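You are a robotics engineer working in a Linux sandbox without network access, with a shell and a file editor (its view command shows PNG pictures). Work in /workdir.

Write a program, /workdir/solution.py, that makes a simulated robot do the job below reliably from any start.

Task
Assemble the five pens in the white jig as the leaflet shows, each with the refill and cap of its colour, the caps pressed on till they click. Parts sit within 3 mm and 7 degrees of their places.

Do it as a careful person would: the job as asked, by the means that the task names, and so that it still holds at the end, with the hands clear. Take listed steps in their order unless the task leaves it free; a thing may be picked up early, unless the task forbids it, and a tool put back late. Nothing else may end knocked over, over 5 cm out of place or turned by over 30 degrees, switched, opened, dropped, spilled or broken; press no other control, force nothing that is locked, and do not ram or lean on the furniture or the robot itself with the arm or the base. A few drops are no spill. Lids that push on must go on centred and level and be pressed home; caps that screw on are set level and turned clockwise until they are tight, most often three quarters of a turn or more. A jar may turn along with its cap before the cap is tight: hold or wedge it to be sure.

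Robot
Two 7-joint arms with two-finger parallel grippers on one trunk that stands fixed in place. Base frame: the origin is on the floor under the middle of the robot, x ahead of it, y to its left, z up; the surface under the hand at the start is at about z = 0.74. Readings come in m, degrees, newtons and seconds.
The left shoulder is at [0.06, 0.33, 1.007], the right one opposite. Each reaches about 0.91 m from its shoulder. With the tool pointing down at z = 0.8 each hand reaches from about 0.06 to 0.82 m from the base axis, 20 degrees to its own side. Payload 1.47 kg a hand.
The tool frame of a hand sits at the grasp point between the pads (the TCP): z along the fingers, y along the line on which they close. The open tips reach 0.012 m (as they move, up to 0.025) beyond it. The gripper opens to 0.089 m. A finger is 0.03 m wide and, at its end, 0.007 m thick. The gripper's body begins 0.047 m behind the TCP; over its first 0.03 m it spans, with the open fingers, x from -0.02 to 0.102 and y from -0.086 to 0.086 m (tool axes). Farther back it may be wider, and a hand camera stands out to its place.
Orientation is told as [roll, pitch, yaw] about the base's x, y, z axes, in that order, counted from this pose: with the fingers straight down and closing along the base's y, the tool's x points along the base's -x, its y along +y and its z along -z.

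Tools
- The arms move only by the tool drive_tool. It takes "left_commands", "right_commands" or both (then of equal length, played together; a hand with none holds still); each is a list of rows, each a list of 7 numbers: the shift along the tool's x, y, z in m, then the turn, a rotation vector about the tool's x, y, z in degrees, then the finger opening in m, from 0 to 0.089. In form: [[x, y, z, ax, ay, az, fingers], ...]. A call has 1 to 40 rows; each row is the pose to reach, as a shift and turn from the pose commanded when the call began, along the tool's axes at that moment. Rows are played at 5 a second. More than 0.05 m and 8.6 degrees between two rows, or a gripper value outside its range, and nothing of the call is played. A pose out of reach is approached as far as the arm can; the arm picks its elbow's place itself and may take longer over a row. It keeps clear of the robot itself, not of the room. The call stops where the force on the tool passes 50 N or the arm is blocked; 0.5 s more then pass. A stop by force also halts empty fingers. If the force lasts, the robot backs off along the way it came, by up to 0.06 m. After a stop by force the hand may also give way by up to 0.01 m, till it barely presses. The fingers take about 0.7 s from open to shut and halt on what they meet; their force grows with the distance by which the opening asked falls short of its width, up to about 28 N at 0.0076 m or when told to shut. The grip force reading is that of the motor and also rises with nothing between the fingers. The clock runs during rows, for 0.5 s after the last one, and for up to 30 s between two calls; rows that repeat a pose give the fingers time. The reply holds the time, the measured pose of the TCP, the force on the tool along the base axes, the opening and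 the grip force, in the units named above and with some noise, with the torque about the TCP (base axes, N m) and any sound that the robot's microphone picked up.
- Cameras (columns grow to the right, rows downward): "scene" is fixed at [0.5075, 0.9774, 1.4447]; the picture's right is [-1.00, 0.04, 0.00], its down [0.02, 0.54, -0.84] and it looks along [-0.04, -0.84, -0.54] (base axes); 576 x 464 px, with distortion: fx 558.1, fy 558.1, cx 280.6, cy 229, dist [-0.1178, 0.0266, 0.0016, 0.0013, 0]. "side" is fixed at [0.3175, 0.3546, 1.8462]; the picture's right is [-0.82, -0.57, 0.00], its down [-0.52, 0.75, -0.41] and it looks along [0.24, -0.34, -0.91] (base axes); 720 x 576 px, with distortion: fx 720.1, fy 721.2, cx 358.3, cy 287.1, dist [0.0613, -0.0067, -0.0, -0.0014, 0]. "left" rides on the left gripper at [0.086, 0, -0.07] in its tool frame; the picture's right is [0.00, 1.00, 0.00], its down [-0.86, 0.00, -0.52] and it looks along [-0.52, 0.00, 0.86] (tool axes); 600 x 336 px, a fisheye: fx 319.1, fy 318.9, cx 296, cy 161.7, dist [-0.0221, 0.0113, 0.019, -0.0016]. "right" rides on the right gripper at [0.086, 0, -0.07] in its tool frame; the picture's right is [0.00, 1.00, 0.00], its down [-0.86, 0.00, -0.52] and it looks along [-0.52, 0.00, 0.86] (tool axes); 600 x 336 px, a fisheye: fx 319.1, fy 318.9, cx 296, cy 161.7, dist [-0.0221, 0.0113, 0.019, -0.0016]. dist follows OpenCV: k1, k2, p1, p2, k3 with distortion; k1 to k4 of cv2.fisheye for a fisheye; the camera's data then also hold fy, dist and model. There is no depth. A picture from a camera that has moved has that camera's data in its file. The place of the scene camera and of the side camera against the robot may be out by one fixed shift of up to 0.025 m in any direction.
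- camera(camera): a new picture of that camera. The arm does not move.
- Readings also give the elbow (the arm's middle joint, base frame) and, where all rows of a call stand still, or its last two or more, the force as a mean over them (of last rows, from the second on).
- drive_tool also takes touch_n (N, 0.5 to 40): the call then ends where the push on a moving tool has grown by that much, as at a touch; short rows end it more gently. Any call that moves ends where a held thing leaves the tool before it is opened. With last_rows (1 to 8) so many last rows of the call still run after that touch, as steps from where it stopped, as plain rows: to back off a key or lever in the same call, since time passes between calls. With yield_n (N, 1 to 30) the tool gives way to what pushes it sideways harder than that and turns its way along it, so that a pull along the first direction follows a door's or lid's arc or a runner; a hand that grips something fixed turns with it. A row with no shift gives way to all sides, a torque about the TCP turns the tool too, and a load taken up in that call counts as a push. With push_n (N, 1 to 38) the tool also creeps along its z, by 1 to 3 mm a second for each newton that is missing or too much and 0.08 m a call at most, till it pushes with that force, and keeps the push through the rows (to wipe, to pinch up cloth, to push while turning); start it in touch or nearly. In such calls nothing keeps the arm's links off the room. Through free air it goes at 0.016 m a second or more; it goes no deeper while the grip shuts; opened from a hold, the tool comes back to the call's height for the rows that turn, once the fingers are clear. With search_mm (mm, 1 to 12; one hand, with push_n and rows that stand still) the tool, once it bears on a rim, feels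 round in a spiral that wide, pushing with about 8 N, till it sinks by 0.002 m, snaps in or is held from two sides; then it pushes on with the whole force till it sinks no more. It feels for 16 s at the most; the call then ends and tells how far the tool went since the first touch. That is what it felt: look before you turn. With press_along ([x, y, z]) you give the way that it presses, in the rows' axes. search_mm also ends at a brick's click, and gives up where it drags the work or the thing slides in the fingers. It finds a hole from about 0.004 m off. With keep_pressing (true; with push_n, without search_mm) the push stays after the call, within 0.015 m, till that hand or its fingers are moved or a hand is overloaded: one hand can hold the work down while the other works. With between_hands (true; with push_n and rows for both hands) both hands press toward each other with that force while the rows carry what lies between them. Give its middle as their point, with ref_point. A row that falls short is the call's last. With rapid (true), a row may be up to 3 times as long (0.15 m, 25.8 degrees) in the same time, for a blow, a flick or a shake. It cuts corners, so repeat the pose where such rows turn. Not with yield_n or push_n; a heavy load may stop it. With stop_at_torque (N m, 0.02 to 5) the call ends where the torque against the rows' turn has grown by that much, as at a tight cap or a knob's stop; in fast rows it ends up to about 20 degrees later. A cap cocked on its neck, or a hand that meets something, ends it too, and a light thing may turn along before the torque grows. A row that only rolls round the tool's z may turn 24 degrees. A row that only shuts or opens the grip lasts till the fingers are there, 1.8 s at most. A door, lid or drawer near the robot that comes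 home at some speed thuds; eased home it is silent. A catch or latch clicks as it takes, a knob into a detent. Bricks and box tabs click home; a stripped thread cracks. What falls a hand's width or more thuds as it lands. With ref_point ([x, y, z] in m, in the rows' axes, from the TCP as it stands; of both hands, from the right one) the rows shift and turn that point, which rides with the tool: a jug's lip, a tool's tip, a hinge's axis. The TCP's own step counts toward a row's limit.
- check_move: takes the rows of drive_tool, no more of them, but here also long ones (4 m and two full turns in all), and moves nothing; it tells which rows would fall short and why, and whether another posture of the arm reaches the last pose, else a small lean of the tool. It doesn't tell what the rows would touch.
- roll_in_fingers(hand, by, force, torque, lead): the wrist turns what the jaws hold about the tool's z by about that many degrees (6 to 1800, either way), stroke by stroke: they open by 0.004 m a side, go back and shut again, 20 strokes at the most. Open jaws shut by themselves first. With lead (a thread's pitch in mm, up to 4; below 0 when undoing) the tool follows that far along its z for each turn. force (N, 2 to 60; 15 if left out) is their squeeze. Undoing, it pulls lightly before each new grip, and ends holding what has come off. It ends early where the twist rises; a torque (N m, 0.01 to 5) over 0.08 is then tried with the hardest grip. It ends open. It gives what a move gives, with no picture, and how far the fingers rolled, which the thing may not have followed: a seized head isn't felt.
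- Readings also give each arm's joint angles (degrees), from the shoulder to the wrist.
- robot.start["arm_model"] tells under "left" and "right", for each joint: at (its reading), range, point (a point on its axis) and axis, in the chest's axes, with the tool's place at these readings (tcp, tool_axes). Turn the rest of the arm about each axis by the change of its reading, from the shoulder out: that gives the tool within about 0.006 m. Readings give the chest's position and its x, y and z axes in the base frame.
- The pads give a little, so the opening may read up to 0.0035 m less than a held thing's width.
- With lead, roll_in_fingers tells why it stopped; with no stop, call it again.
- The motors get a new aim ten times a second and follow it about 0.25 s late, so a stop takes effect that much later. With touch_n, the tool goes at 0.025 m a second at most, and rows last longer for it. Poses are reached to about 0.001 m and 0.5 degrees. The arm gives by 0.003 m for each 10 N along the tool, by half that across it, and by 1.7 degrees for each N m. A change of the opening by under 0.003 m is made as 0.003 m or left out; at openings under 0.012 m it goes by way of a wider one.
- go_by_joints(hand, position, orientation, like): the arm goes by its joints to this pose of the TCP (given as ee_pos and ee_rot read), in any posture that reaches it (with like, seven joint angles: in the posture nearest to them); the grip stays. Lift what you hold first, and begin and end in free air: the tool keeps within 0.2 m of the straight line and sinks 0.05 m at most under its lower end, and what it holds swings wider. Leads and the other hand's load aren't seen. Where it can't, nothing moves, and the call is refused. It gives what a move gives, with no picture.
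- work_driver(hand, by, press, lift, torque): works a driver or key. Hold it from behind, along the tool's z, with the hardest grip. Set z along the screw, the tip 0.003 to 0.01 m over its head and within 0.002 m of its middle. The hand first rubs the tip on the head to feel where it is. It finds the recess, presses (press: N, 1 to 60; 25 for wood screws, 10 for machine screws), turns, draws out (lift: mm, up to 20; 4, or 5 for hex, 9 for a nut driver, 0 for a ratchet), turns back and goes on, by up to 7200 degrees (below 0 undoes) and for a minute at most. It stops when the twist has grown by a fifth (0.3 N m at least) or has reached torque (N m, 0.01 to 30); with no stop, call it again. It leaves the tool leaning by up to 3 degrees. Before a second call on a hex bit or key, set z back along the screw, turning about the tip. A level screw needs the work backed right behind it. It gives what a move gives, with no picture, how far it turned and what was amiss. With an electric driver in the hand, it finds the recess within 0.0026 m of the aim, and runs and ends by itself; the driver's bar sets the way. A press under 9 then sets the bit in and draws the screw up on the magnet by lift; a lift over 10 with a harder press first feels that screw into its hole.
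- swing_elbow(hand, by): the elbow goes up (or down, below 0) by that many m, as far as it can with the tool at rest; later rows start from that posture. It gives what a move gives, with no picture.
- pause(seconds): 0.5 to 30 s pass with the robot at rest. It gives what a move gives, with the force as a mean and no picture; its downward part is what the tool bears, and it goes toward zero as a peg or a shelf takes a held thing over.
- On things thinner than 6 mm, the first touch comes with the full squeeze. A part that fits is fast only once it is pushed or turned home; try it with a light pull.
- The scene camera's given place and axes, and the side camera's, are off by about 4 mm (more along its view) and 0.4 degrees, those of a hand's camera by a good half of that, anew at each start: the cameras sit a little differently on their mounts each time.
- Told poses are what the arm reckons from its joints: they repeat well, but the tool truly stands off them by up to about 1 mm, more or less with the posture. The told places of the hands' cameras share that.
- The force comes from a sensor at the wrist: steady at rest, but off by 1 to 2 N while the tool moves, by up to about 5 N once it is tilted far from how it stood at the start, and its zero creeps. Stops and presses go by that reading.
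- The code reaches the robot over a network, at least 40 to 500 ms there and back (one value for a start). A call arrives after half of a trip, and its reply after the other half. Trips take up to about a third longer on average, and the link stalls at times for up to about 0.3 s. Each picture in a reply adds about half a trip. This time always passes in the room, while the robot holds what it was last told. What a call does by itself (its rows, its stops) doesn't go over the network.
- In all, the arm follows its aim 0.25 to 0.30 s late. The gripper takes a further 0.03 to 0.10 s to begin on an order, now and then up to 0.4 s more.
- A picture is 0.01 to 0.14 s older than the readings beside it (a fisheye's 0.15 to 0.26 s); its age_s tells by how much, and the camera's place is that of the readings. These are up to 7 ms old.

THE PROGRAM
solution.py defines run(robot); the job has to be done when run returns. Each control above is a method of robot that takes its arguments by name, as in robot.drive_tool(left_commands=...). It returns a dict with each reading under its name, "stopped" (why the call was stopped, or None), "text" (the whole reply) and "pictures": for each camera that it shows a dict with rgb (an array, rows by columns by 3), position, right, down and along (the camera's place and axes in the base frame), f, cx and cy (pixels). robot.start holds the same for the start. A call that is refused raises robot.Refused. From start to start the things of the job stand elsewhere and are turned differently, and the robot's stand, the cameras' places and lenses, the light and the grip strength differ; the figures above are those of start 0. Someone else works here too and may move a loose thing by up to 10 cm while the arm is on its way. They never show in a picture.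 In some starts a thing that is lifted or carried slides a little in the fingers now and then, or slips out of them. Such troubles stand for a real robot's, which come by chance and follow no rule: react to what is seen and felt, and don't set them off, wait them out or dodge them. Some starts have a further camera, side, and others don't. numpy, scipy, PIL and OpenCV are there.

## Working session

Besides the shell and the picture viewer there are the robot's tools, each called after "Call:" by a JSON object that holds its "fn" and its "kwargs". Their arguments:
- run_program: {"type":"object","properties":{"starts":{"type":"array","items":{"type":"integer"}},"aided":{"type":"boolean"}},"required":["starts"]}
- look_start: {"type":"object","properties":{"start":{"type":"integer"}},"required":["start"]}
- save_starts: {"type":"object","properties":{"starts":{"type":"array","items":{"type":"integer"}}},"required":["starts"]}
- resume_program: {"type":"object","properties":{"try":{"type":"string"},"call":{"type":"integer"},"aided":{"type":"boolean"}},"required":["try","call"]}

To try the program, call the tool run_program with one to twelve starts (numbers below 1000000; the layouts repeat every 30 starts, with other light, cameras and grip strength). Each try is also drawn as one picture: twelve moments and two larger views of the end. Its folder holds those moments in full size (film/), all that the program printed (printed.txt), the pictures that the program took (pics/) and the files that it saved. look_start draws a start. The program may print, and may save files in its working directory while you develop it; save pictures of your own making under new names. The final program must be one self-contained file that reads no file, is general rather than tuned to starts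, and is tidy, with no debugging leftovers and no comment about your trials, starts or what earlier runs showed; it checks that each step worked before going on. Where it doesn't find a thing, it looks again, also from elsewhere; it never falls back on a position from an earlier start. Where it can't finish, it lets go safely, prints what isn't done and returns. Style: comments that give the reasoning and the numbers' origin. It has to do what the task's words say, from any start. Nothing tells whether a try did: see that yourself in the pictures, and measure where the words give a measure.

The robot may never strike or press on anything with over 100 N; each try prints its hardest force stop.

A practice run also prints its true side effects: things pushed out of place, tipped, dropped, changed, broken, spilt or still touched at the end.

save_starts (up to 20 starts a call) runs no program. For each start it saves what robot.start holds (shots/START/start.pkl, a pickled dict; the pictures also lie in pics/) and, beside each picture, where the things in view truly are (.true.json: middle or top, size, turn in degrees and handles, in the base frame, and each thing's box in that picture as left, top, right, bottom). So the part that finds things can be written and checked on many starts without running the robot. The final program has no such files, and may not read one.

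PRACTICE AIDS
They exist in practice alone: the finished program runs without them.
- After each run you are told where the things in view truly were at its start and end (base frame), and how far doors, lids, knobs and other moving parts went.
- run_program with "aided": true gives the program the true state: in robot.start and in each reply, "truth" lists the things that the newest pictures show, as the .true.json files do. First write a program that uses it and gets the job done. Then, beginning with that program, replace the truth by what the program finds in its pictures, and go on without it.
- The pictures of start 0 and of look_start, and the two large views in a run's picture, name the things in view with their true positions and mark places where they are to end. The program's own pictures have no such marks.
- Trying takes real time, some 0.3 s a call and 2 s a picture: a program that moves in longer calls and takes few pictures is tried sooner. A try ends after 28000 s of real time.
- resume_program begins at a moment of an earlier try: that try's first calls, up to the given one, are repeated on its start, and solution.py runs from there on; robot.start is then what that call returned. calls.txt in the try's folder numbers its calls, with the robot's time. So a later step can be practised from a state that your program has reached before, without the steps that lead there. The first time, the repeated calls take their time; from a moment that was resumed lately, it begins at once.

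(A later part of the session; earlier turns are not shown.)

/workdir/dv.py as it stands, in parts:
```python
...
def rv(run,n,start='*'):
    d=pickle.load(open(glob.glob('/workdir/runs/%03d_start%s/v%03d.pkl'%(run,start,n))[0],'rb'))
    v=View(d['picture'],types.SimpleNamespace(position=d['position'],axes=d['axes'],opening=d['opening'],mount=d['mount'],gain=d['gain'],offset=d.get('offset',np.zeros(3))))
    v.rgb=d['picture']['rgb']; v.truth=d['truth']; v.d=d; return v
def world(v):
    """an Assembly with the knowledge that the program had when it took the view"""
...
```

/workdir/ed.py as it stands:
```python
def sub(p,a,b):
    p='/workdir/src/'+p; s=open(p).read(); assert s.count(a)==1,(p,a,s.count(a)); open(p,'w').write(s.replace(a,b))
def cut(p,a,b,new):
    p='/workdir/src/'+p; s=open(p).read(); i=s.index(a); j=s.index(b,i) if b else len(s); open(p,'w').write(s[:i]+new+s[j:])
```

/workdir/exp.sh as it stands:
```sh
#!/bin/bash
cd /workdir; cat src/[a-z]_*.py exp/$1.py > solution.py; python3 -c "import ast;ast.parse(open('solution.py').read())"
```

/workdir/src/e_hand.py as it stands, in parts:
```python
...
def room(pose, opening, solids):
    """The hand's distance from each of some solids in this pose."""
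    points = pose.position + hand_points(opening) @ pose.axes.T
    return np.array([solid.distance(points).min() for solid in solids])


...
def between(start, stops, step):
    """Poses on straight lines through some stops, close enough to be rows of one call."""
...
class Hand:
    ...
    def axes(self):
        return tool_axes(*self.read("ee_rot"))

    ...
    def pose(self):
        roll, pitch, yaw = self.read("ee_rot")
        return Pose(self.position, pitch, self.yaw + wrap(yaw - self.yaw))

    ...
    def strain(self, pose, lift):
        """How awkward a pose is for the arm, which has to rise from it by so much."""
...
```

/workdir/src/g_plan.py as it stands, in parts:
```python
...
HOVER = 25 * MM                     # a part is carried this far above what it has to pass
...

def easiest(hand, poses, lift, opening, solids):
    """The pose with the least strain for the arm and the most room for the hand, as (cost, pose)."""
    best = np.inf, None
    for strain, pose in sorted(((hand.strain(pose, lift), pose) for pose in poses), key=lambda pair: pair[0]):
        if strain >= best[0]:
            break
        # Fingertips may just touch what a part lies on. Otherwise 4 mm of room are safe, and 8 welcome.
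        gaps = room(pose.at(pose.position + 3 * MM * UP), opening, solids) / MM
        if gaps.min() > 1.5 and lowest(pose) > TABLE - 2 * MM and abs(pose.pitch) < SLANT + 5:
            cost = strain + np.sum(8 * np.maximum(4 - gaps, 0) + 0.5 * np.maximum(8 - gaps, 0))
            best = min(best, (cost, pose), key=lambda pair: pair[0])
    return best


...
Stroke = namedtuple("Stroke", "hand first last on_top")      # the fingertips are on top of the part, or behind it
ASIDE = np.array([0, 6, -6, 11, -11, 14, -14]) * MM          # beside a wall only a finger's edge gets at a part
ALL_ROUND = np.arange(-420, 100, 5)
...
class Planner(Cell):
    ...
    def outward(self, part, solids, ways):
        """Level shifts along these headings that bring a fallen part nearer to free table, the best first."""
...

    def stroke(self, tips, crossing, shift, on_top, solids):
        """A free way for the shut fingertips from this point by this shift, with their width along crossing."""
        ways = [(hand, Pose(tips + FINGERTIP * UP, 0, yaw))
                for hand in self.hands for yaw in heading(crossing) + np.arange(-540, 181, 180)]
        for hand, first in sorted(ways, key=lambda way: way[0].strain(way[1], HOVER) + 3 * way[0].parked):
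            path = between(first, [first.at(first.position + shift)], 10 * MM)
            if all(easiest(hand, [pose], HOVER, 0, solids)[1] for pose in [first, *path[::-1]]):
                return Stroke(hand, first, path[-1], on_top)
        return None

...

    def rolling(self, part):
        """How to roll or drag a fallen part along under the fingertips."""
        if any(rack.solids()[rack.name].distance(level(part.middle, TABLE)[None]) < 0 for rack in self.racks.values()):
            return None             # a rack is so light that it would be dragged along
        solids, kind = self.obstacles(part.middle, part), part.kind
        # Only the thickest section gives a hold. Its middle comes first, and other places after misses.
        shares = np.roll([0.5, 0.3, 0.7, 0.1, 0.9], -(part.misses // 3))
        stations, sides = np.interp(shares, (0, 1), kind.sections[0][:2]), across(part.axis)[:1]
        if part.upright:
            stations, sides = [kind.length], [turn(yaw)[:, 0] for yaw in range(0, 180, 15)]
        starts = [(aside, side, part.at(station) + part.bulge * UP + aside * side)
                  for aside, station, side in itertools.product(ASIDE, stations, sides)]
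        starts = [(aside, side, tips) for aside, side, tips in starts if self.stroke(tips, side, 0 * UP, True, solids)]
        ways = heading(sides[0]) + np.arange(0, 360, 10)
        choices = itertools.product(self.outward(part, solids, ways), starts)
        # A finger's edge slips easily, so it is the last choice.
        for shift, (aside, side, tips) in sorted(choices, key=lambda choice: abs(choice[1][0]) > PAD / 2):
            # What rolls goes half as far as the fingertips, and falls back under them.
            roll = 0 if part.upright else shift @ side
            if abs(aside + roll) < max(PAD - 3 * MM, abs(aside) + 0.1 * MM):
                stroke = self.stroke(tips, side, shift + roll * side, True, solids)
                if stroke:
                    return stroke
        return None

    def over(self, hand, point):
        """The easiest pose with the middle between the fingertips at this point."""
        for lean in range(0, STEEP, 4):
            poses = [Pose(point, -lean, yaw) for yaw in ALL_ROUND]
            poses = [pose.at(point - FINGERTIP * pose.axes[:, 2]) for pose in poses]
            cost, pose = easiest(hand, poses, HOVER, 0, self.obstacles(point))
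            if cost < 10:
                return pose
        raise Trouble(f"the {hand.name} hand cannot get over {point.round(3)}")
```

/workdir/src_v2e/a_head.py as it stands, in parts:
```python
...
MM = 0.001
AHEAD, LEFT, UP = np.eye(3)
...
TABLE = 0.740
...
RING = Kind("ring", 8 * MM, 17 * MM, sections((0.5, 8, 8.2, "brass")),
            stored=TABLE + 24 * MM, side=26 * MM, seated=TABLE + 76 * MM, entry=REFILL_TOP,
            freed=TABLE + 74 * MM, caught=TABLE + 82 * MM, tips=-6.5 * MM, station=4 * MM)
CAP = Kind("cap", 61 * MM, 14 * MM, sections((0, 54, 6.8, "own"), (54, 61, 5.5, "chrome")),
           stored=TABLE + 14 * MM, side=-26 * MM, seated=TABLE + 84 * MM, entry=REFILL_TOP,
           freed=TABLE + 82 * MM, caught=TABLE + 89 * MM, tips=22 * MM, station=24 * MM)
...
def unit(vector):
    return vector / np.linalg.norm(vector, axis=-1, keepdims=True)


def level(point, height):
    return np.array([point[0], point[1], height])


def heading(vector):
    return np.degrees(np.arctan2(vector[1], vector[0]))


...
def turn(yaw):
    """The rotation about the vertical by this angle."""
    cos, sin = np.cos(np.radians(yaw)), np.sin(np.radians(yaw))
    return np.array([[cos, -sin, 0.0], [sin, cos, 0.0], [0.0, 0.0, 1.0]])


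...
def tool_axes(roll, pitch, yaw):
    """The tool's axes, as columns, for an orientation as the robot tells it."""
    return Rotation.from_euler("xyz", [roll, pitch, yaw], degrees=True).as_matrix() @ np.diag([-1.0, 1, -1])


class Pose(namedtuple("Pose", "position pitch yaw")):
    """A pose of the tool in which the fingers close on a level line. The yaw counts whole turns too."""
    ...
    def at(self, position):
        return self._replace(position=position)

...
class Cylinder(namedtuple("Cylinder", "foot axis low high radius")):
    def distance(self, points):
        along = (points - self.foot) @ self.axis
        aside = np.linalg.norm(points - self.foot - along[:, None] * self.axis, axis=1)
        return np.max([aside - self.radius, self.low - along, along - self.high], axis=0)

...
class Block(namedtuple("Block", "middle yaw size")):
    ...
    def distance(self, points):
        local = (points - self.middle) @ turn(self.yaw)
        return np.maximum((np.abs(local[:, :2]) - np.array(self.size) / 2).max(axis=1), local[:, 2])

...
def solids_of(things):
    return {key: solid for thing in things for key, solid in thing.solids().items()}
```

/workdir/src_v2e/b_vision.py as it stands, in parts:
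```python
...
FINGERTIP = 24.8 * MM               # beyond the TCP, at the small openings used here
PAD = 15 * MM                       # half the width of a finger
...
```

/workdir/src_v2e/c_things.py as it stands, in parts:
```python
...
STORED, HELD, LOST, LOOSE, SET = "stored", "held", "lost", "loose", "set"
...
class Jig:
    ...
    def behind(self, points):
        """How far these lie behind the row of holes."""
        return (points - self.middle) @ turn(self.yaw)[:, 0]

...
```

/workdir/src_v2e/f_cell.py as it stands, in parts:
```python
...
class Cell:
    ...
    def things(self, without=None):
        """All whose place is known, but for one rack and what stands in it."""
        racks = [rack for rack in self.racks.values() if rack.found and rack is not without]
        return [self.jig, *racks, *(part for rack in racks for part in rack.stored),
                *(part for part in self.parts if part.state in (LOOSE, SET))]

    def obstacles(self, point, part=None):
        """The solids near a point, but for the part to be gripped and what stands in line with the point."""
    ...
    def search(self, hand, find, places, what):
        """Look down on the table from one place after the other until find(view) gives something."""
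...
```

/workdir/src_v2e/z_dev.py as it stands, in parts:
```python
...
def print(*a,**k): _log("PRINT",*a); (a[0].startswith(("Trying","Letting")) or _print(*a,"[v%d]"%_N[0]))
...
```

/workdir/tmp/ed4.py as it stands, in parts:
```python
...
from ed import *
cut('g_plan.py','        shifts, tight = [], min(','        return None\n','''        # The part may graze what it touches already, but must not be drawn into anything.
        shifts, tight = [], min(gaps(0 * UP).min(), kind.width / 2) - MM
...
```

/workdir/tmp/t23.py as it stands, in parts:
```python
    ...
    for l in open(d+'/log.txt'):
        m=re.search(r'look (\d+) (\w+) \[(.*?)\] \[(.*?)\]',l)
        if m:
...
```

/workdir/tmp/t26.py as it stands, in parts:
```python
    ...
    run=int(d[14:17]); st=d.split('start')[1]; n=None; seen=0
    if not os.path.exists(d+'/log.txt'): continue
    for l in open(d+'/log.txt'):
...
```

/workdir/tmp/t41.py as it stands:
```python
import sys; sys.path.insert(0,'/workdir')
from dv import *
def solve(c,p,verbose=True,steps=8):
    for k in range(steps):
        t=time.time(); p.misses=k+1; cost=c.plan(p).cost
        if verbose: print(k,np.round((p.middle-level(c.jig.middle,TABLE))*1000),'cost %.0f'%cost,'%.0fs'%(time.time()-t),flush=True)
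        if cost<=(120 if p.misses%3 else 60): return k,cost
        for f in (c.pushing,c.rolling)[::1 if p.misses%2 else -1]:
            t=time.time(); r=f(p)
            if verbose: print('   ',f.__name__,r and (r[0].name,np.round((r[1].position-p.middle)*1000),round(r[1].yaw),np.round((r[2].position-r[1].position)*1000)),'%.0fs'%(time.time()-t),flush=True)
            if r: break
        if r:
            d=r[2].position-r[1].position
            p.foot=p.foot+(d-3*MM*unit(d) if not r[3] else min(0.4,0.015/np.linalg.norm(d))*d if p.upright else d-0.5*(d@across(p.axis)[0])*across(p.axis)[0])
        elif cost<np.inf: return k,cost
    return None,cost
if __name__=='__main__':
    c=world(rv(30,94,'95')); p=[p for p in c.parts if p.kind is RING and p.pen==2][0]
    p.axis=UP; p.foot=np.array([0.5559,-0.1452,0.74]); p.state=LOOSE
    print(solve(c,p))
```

View /workdir/tmp/a.png

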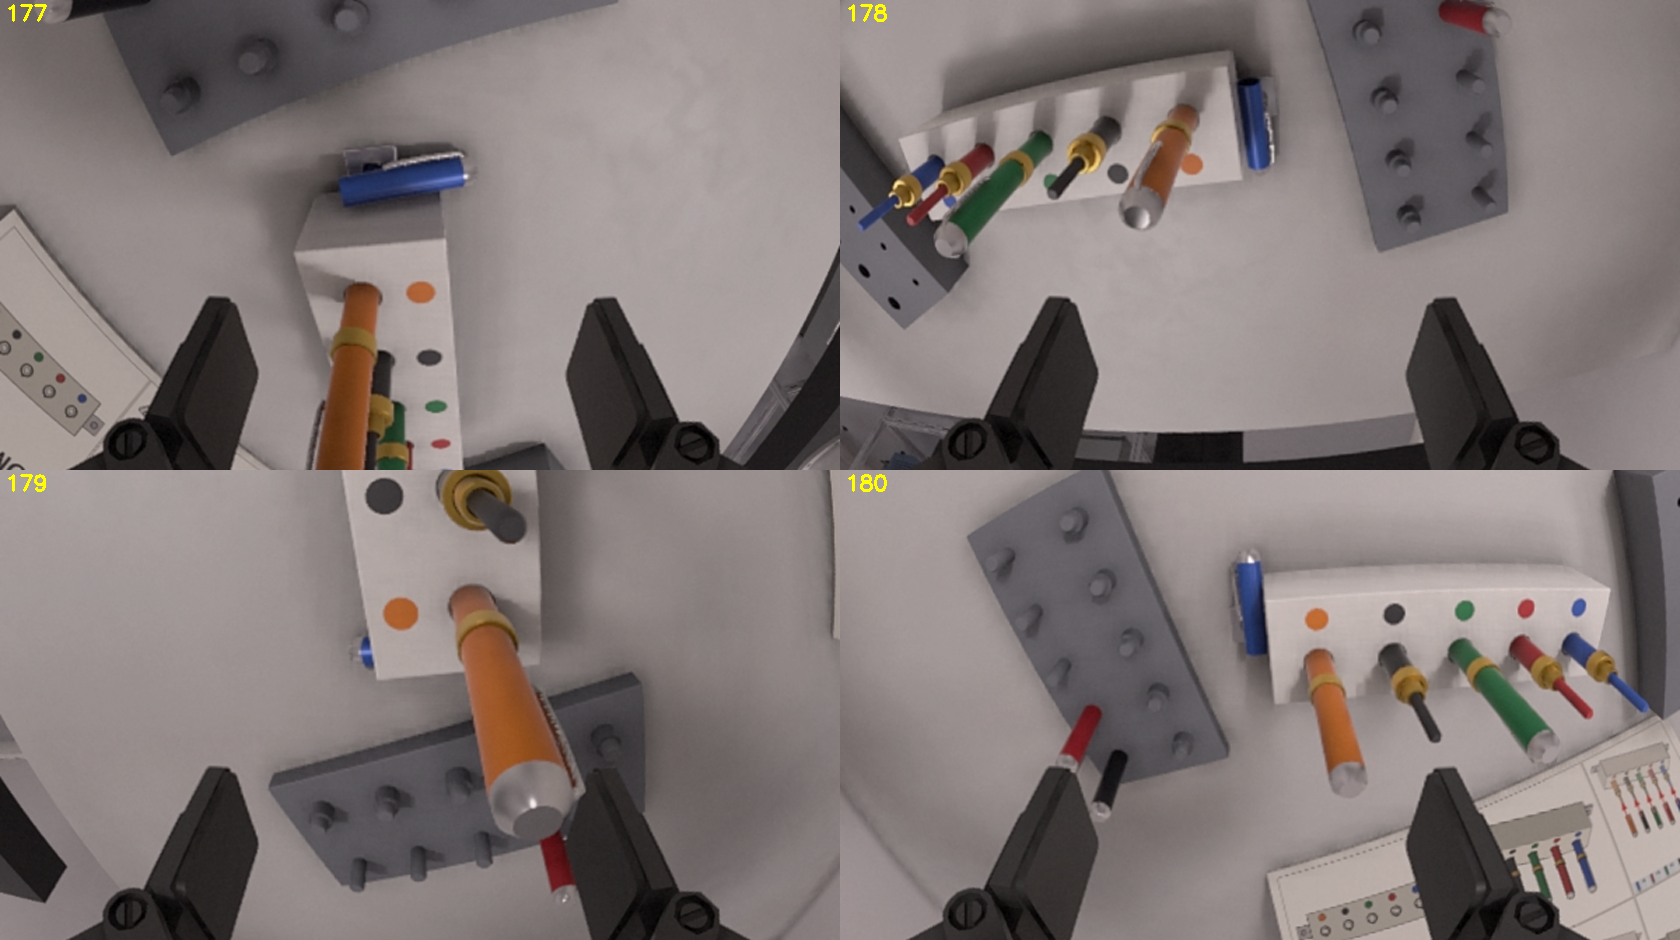

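```bash
cd /workdir && python3 - <<'E'
from ed import *
sub('g_plan.py','''def easiest(hand, poses''','''def touching(point, pitch, yaw):
    """The pose with the middle between the fingertips at this point."""
    return Pose(point - FINGERTIP * tool_axes(0, pitch, yaw)[:, 2], pitch, yaw)


def easiest(hand, poses''')
cut('g_plan.py','    def stroke(self','    def rolling(self','''    def stroke(self, start, shift, solids, on_top):
        """A free way for the shut fingertips from this pose by this shift; either hand may do it, either way round."""
        ways = [(hand, Pose(start.position, start.pitch * (-1) ** half, start.yaw + 180 * half))
                for hand in self.hands for half in range(-3, 2)]
        for hand, first in sorted(ways, key=lambda way: way[0].strain(way[1], HOVER) + 3 * way[0].parked):
            path = between(first, [first.at(first.position + shift)], 10 * MM)
            if all(easiest(hand, [pose], HOVER, 0, solids)[1] for pose in [first, *path[::-1]]):
                return Stroke(hand, first, path[-1], on_top)
        return None

    def pushing(self, part):
        """How to push a fallen part along with the back of a finger, leaning away from what is tall if need be."""
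        solids, kind = self.obstacles(part.middle, part), part.kind
        walls = {round(heading(part.axis)), *(solid.yaw for solid in solids if isinstance(solid, Block))}
        # It keeps its course only if pushed within 25 degrees of lengthwise or crosswise.
        ways = [wall + quarter for wall in walls for quarter in range(0, 360, 90)
                if not 0.42 < abs(part.axis @ turn(wall + quarter)[:, 0]) < 0.9]
        for pitch, shift, aside in itertools.product((0, 12, -12, 24, -24), self.outward(part, solids, ways), ASIDE):
            # A leaning finger stands on a corner, and its edge must not rise over the part.
            slope = np.sin(np.radians(pitch))
            if PAD * abs(slope) + aside * slope > min(kind.width, kind.length) - 3 * MM:
                continue
            ahead, left, _ = turn(heading(shift)).T
            along = part.axis @ ahead
            aim = part.foot if part.upright or along > 0.5 else part.top if along < -0.5 else part.middle
            start = touching(aim + aside * left + (PAD * abs(slope) - part.bulge) * UP, pitch, heading(left))
            while room(start.at(start.position + 3 * MM * UP), 0, part.solids().values()).min() < MM:
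                start = start.at(start.position - MM * ahead)
            stroke = self.stroke(start.at(start.position - 2 * MM * ahead), shift + 3 * MM * ahead, solids, False)
            if stroke:
                return stroke
        return None

''')
sub('g_plan.py','''        starts = [(aside, side, part.at(station) + part.bulge * UP + aside * side)
                  for aside, station, side in itertools.product(ASIDE, stations, sides)]
        starts = [(aside, side, tips) for aside, side, tips in starts if self.stroke(tips, side, 0 * UP, True, solids)]
''','''        starts = [(aside, side, touching(part.at(station) + part.bulge * UP + aside * side, 0, heading(side)))
                  for aside, station, side in itertools.product(ASIDE, stations, sides)]
        starts = [(aside, side, start) for aside, side, start in starts if self.stroke(start, 0 * UP, solids, True)]
''')
sub('g_plan.py','for shift, (aside, side, tips) in sorted','for shift, (aside, side, start) in sorted')
sub('g_plan.py','self.stroke(tips, side, shift + roll * side, True, solids)','self.stroke(start, shift + roll * side, solids, True)')
sub('g_plan.py','''            poses = [Pose(point, -lean, yaw) for yaw in ALL_ROUND]
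            poses = [pose.at(point - FINGERTIP * pose.axes[:, 2]) for pose in poses]
''','''            poses = [touching(point, -lean, yaw) for yaw in ALL_ROUND]
''')
E
awk 'length>120' src/[a-y]_*.py
cat > tmp/t42.py <<'E'
import sys; sys.path.insert(0,'/workdir'); sys.path.insert(0,'/workdir/tmp')
from t41 import *
c=world(rv(33,180,'88')); p=[p for p in c.parts if p.kind is CAP and p.pen==0][0]
p.axis=unit(np.array([-0.98,0,-0.19])); p.foot=np.array([0.6654,-0.1819,0.7517])-p.axis*0.0305; p.state=LOOSE
print(solve(c,p))
E
sed -i 's/round(r\[1\].yaw),/round(r[1].pitch),round(r[1].yaw),/' tmp/t41.py; python3 tmp/t42.py; python3 tmp/t41.py
```

```text
0 [ -23. -113.   12.] cost inf 1s
    pushing ('right', array([ 40., -16.,  26.]), -12, -270, array([-102.,    0.,    0.])) 5s
1 [-122. -113.   12.] cost 32 0s
(1, np.float64(32.32756557103244))
0 [  18. -125.    4.] cost inf 18s
    pushing None 11s
    rolling ('right', array([ 4., -4., 29.]), 0, -225, array([86., 49.,  0.])) 6s
1 [  31. -118.    4.] cost 24 13s
(1, np.float64(24.153089052931982))
```

```bash
cd /workdir && cat > tmp/mc.py <<'E'
import sys; sys.path.insert(0,'/workdir'); sys.path.insert(0,'/workdir/tmp')
from t41 import *
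import re
rng=np.random.default_rng(int(sys.argv[1])); W=[]
for d in sorted(glob.glob('/workdir/runs/03[03]_start*')):
    run=int(d.split('/')[-1][:3]); st=d.split('start')[1]; n=0
    for l in open(d+'/log.txt'):
        m=re.search(r'look (\d+)',l)
        if m: n=int(m[1])
        m=re.search(r'FORCED DROP the (\w+) of pen (\d)',l)
        if m: W.append((run,st,n,m[1],int(m[2])-1))
for it in range(int(sys.argv[2])):
    run,st,n,kn,pen=W[rng.integers(len(W))]; c=world(rv(run,n,st)); p=[p for p in c.parts if p.kind.name==kn and p.pen==pen][0]
    p.state=LOST; sol=list(solids_of(c.things()).values()); k=p.kind
    blocks=[s for s in sol if isinstance(s,Block) and s.size[0]>0.03]; blocks+=[blocks[0]]*2
    while True:
        b=blocks[rng.integers(len(blocks))]; q=rng.integers(4); out,al,_=turn(b.yaw+90*q).T
        gap=k.width/2+(0.0005 if rng.random()<0.5 else rng.uniform(0,0.03))
        mid=level(b.middle+out*(b.size[q%2]/2+gap)+al*rng.uniform(-1,1)*(b.size[1-q%2]/2+0.01),TABLE)
        if k is RING and rng.random()<0.7: ax=UP; mid=mid+0.004*UP
        else: ax=turn(heading(al)+180*rng.integers(2)+rng.normal()*(20 if gap>k.width/2+0.001 else 1))[:,0]; mid=mid+k.width/2*UP
        p.axis=ax; p.foot=mid-ax*k.length/2; line=p.at(np.linspace(0,k.length,15))
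        tabs=c.jig.solids()['tabs']
        if tabs.distance(line-p.bulge*UP).min()<0.001: p.foot=p.foot+0.005*UP; line=line+0.005*UP
        if min(s.distance(line).min() for s in sol if not (isinstance(s,Block) and s.size[0]<0.03))>k.width/2-0.0005 and c.jig.behind(line).max()<c.leaflet-0.01: break
    p.state=LOOSE; m0=np.round((p.middle-level(c.jig.middle,TABLE))*1000).astype(int); f0=p.foot; t=time.time()
    r=solve(c,p,False,5)
    print('FAIL' if r[0] is None else 'ok',run,st,n,kn,pen,'block',blocks.index(b) if 0 else [x is b for x in blocks].index(True),q,m0,list(f0.round(4)),list(ax.round(3)),r[0],'%.0f'%r[1],'%.0fs'%(time.time()-t),flush=True)
E
(OMP_NUM_THREADS=1 OPENBLAS_NUM_THREADS=1 nohup python3 tmp/mc.py 1 300 > tmp/mc1.txt 2>&1 &) ; ./exp.sh e3; sleep 45; sed 's/np.float64//g' tmp/mc1.txt
```

```text
ok 30 95 65 refill 1 block 0 1 [-10 120   8] [(0.5772), (0.1007), (0.7478)] [(-1.0), (-0.009), (0.0)] 1 43 6s
ok 30 76 96 ring 0 block 0 2 [-45 -66   4] [(0.593), (-0.0865), (0.74)] [(0.0), (0.0), (1.0)] 1 68 39s
```

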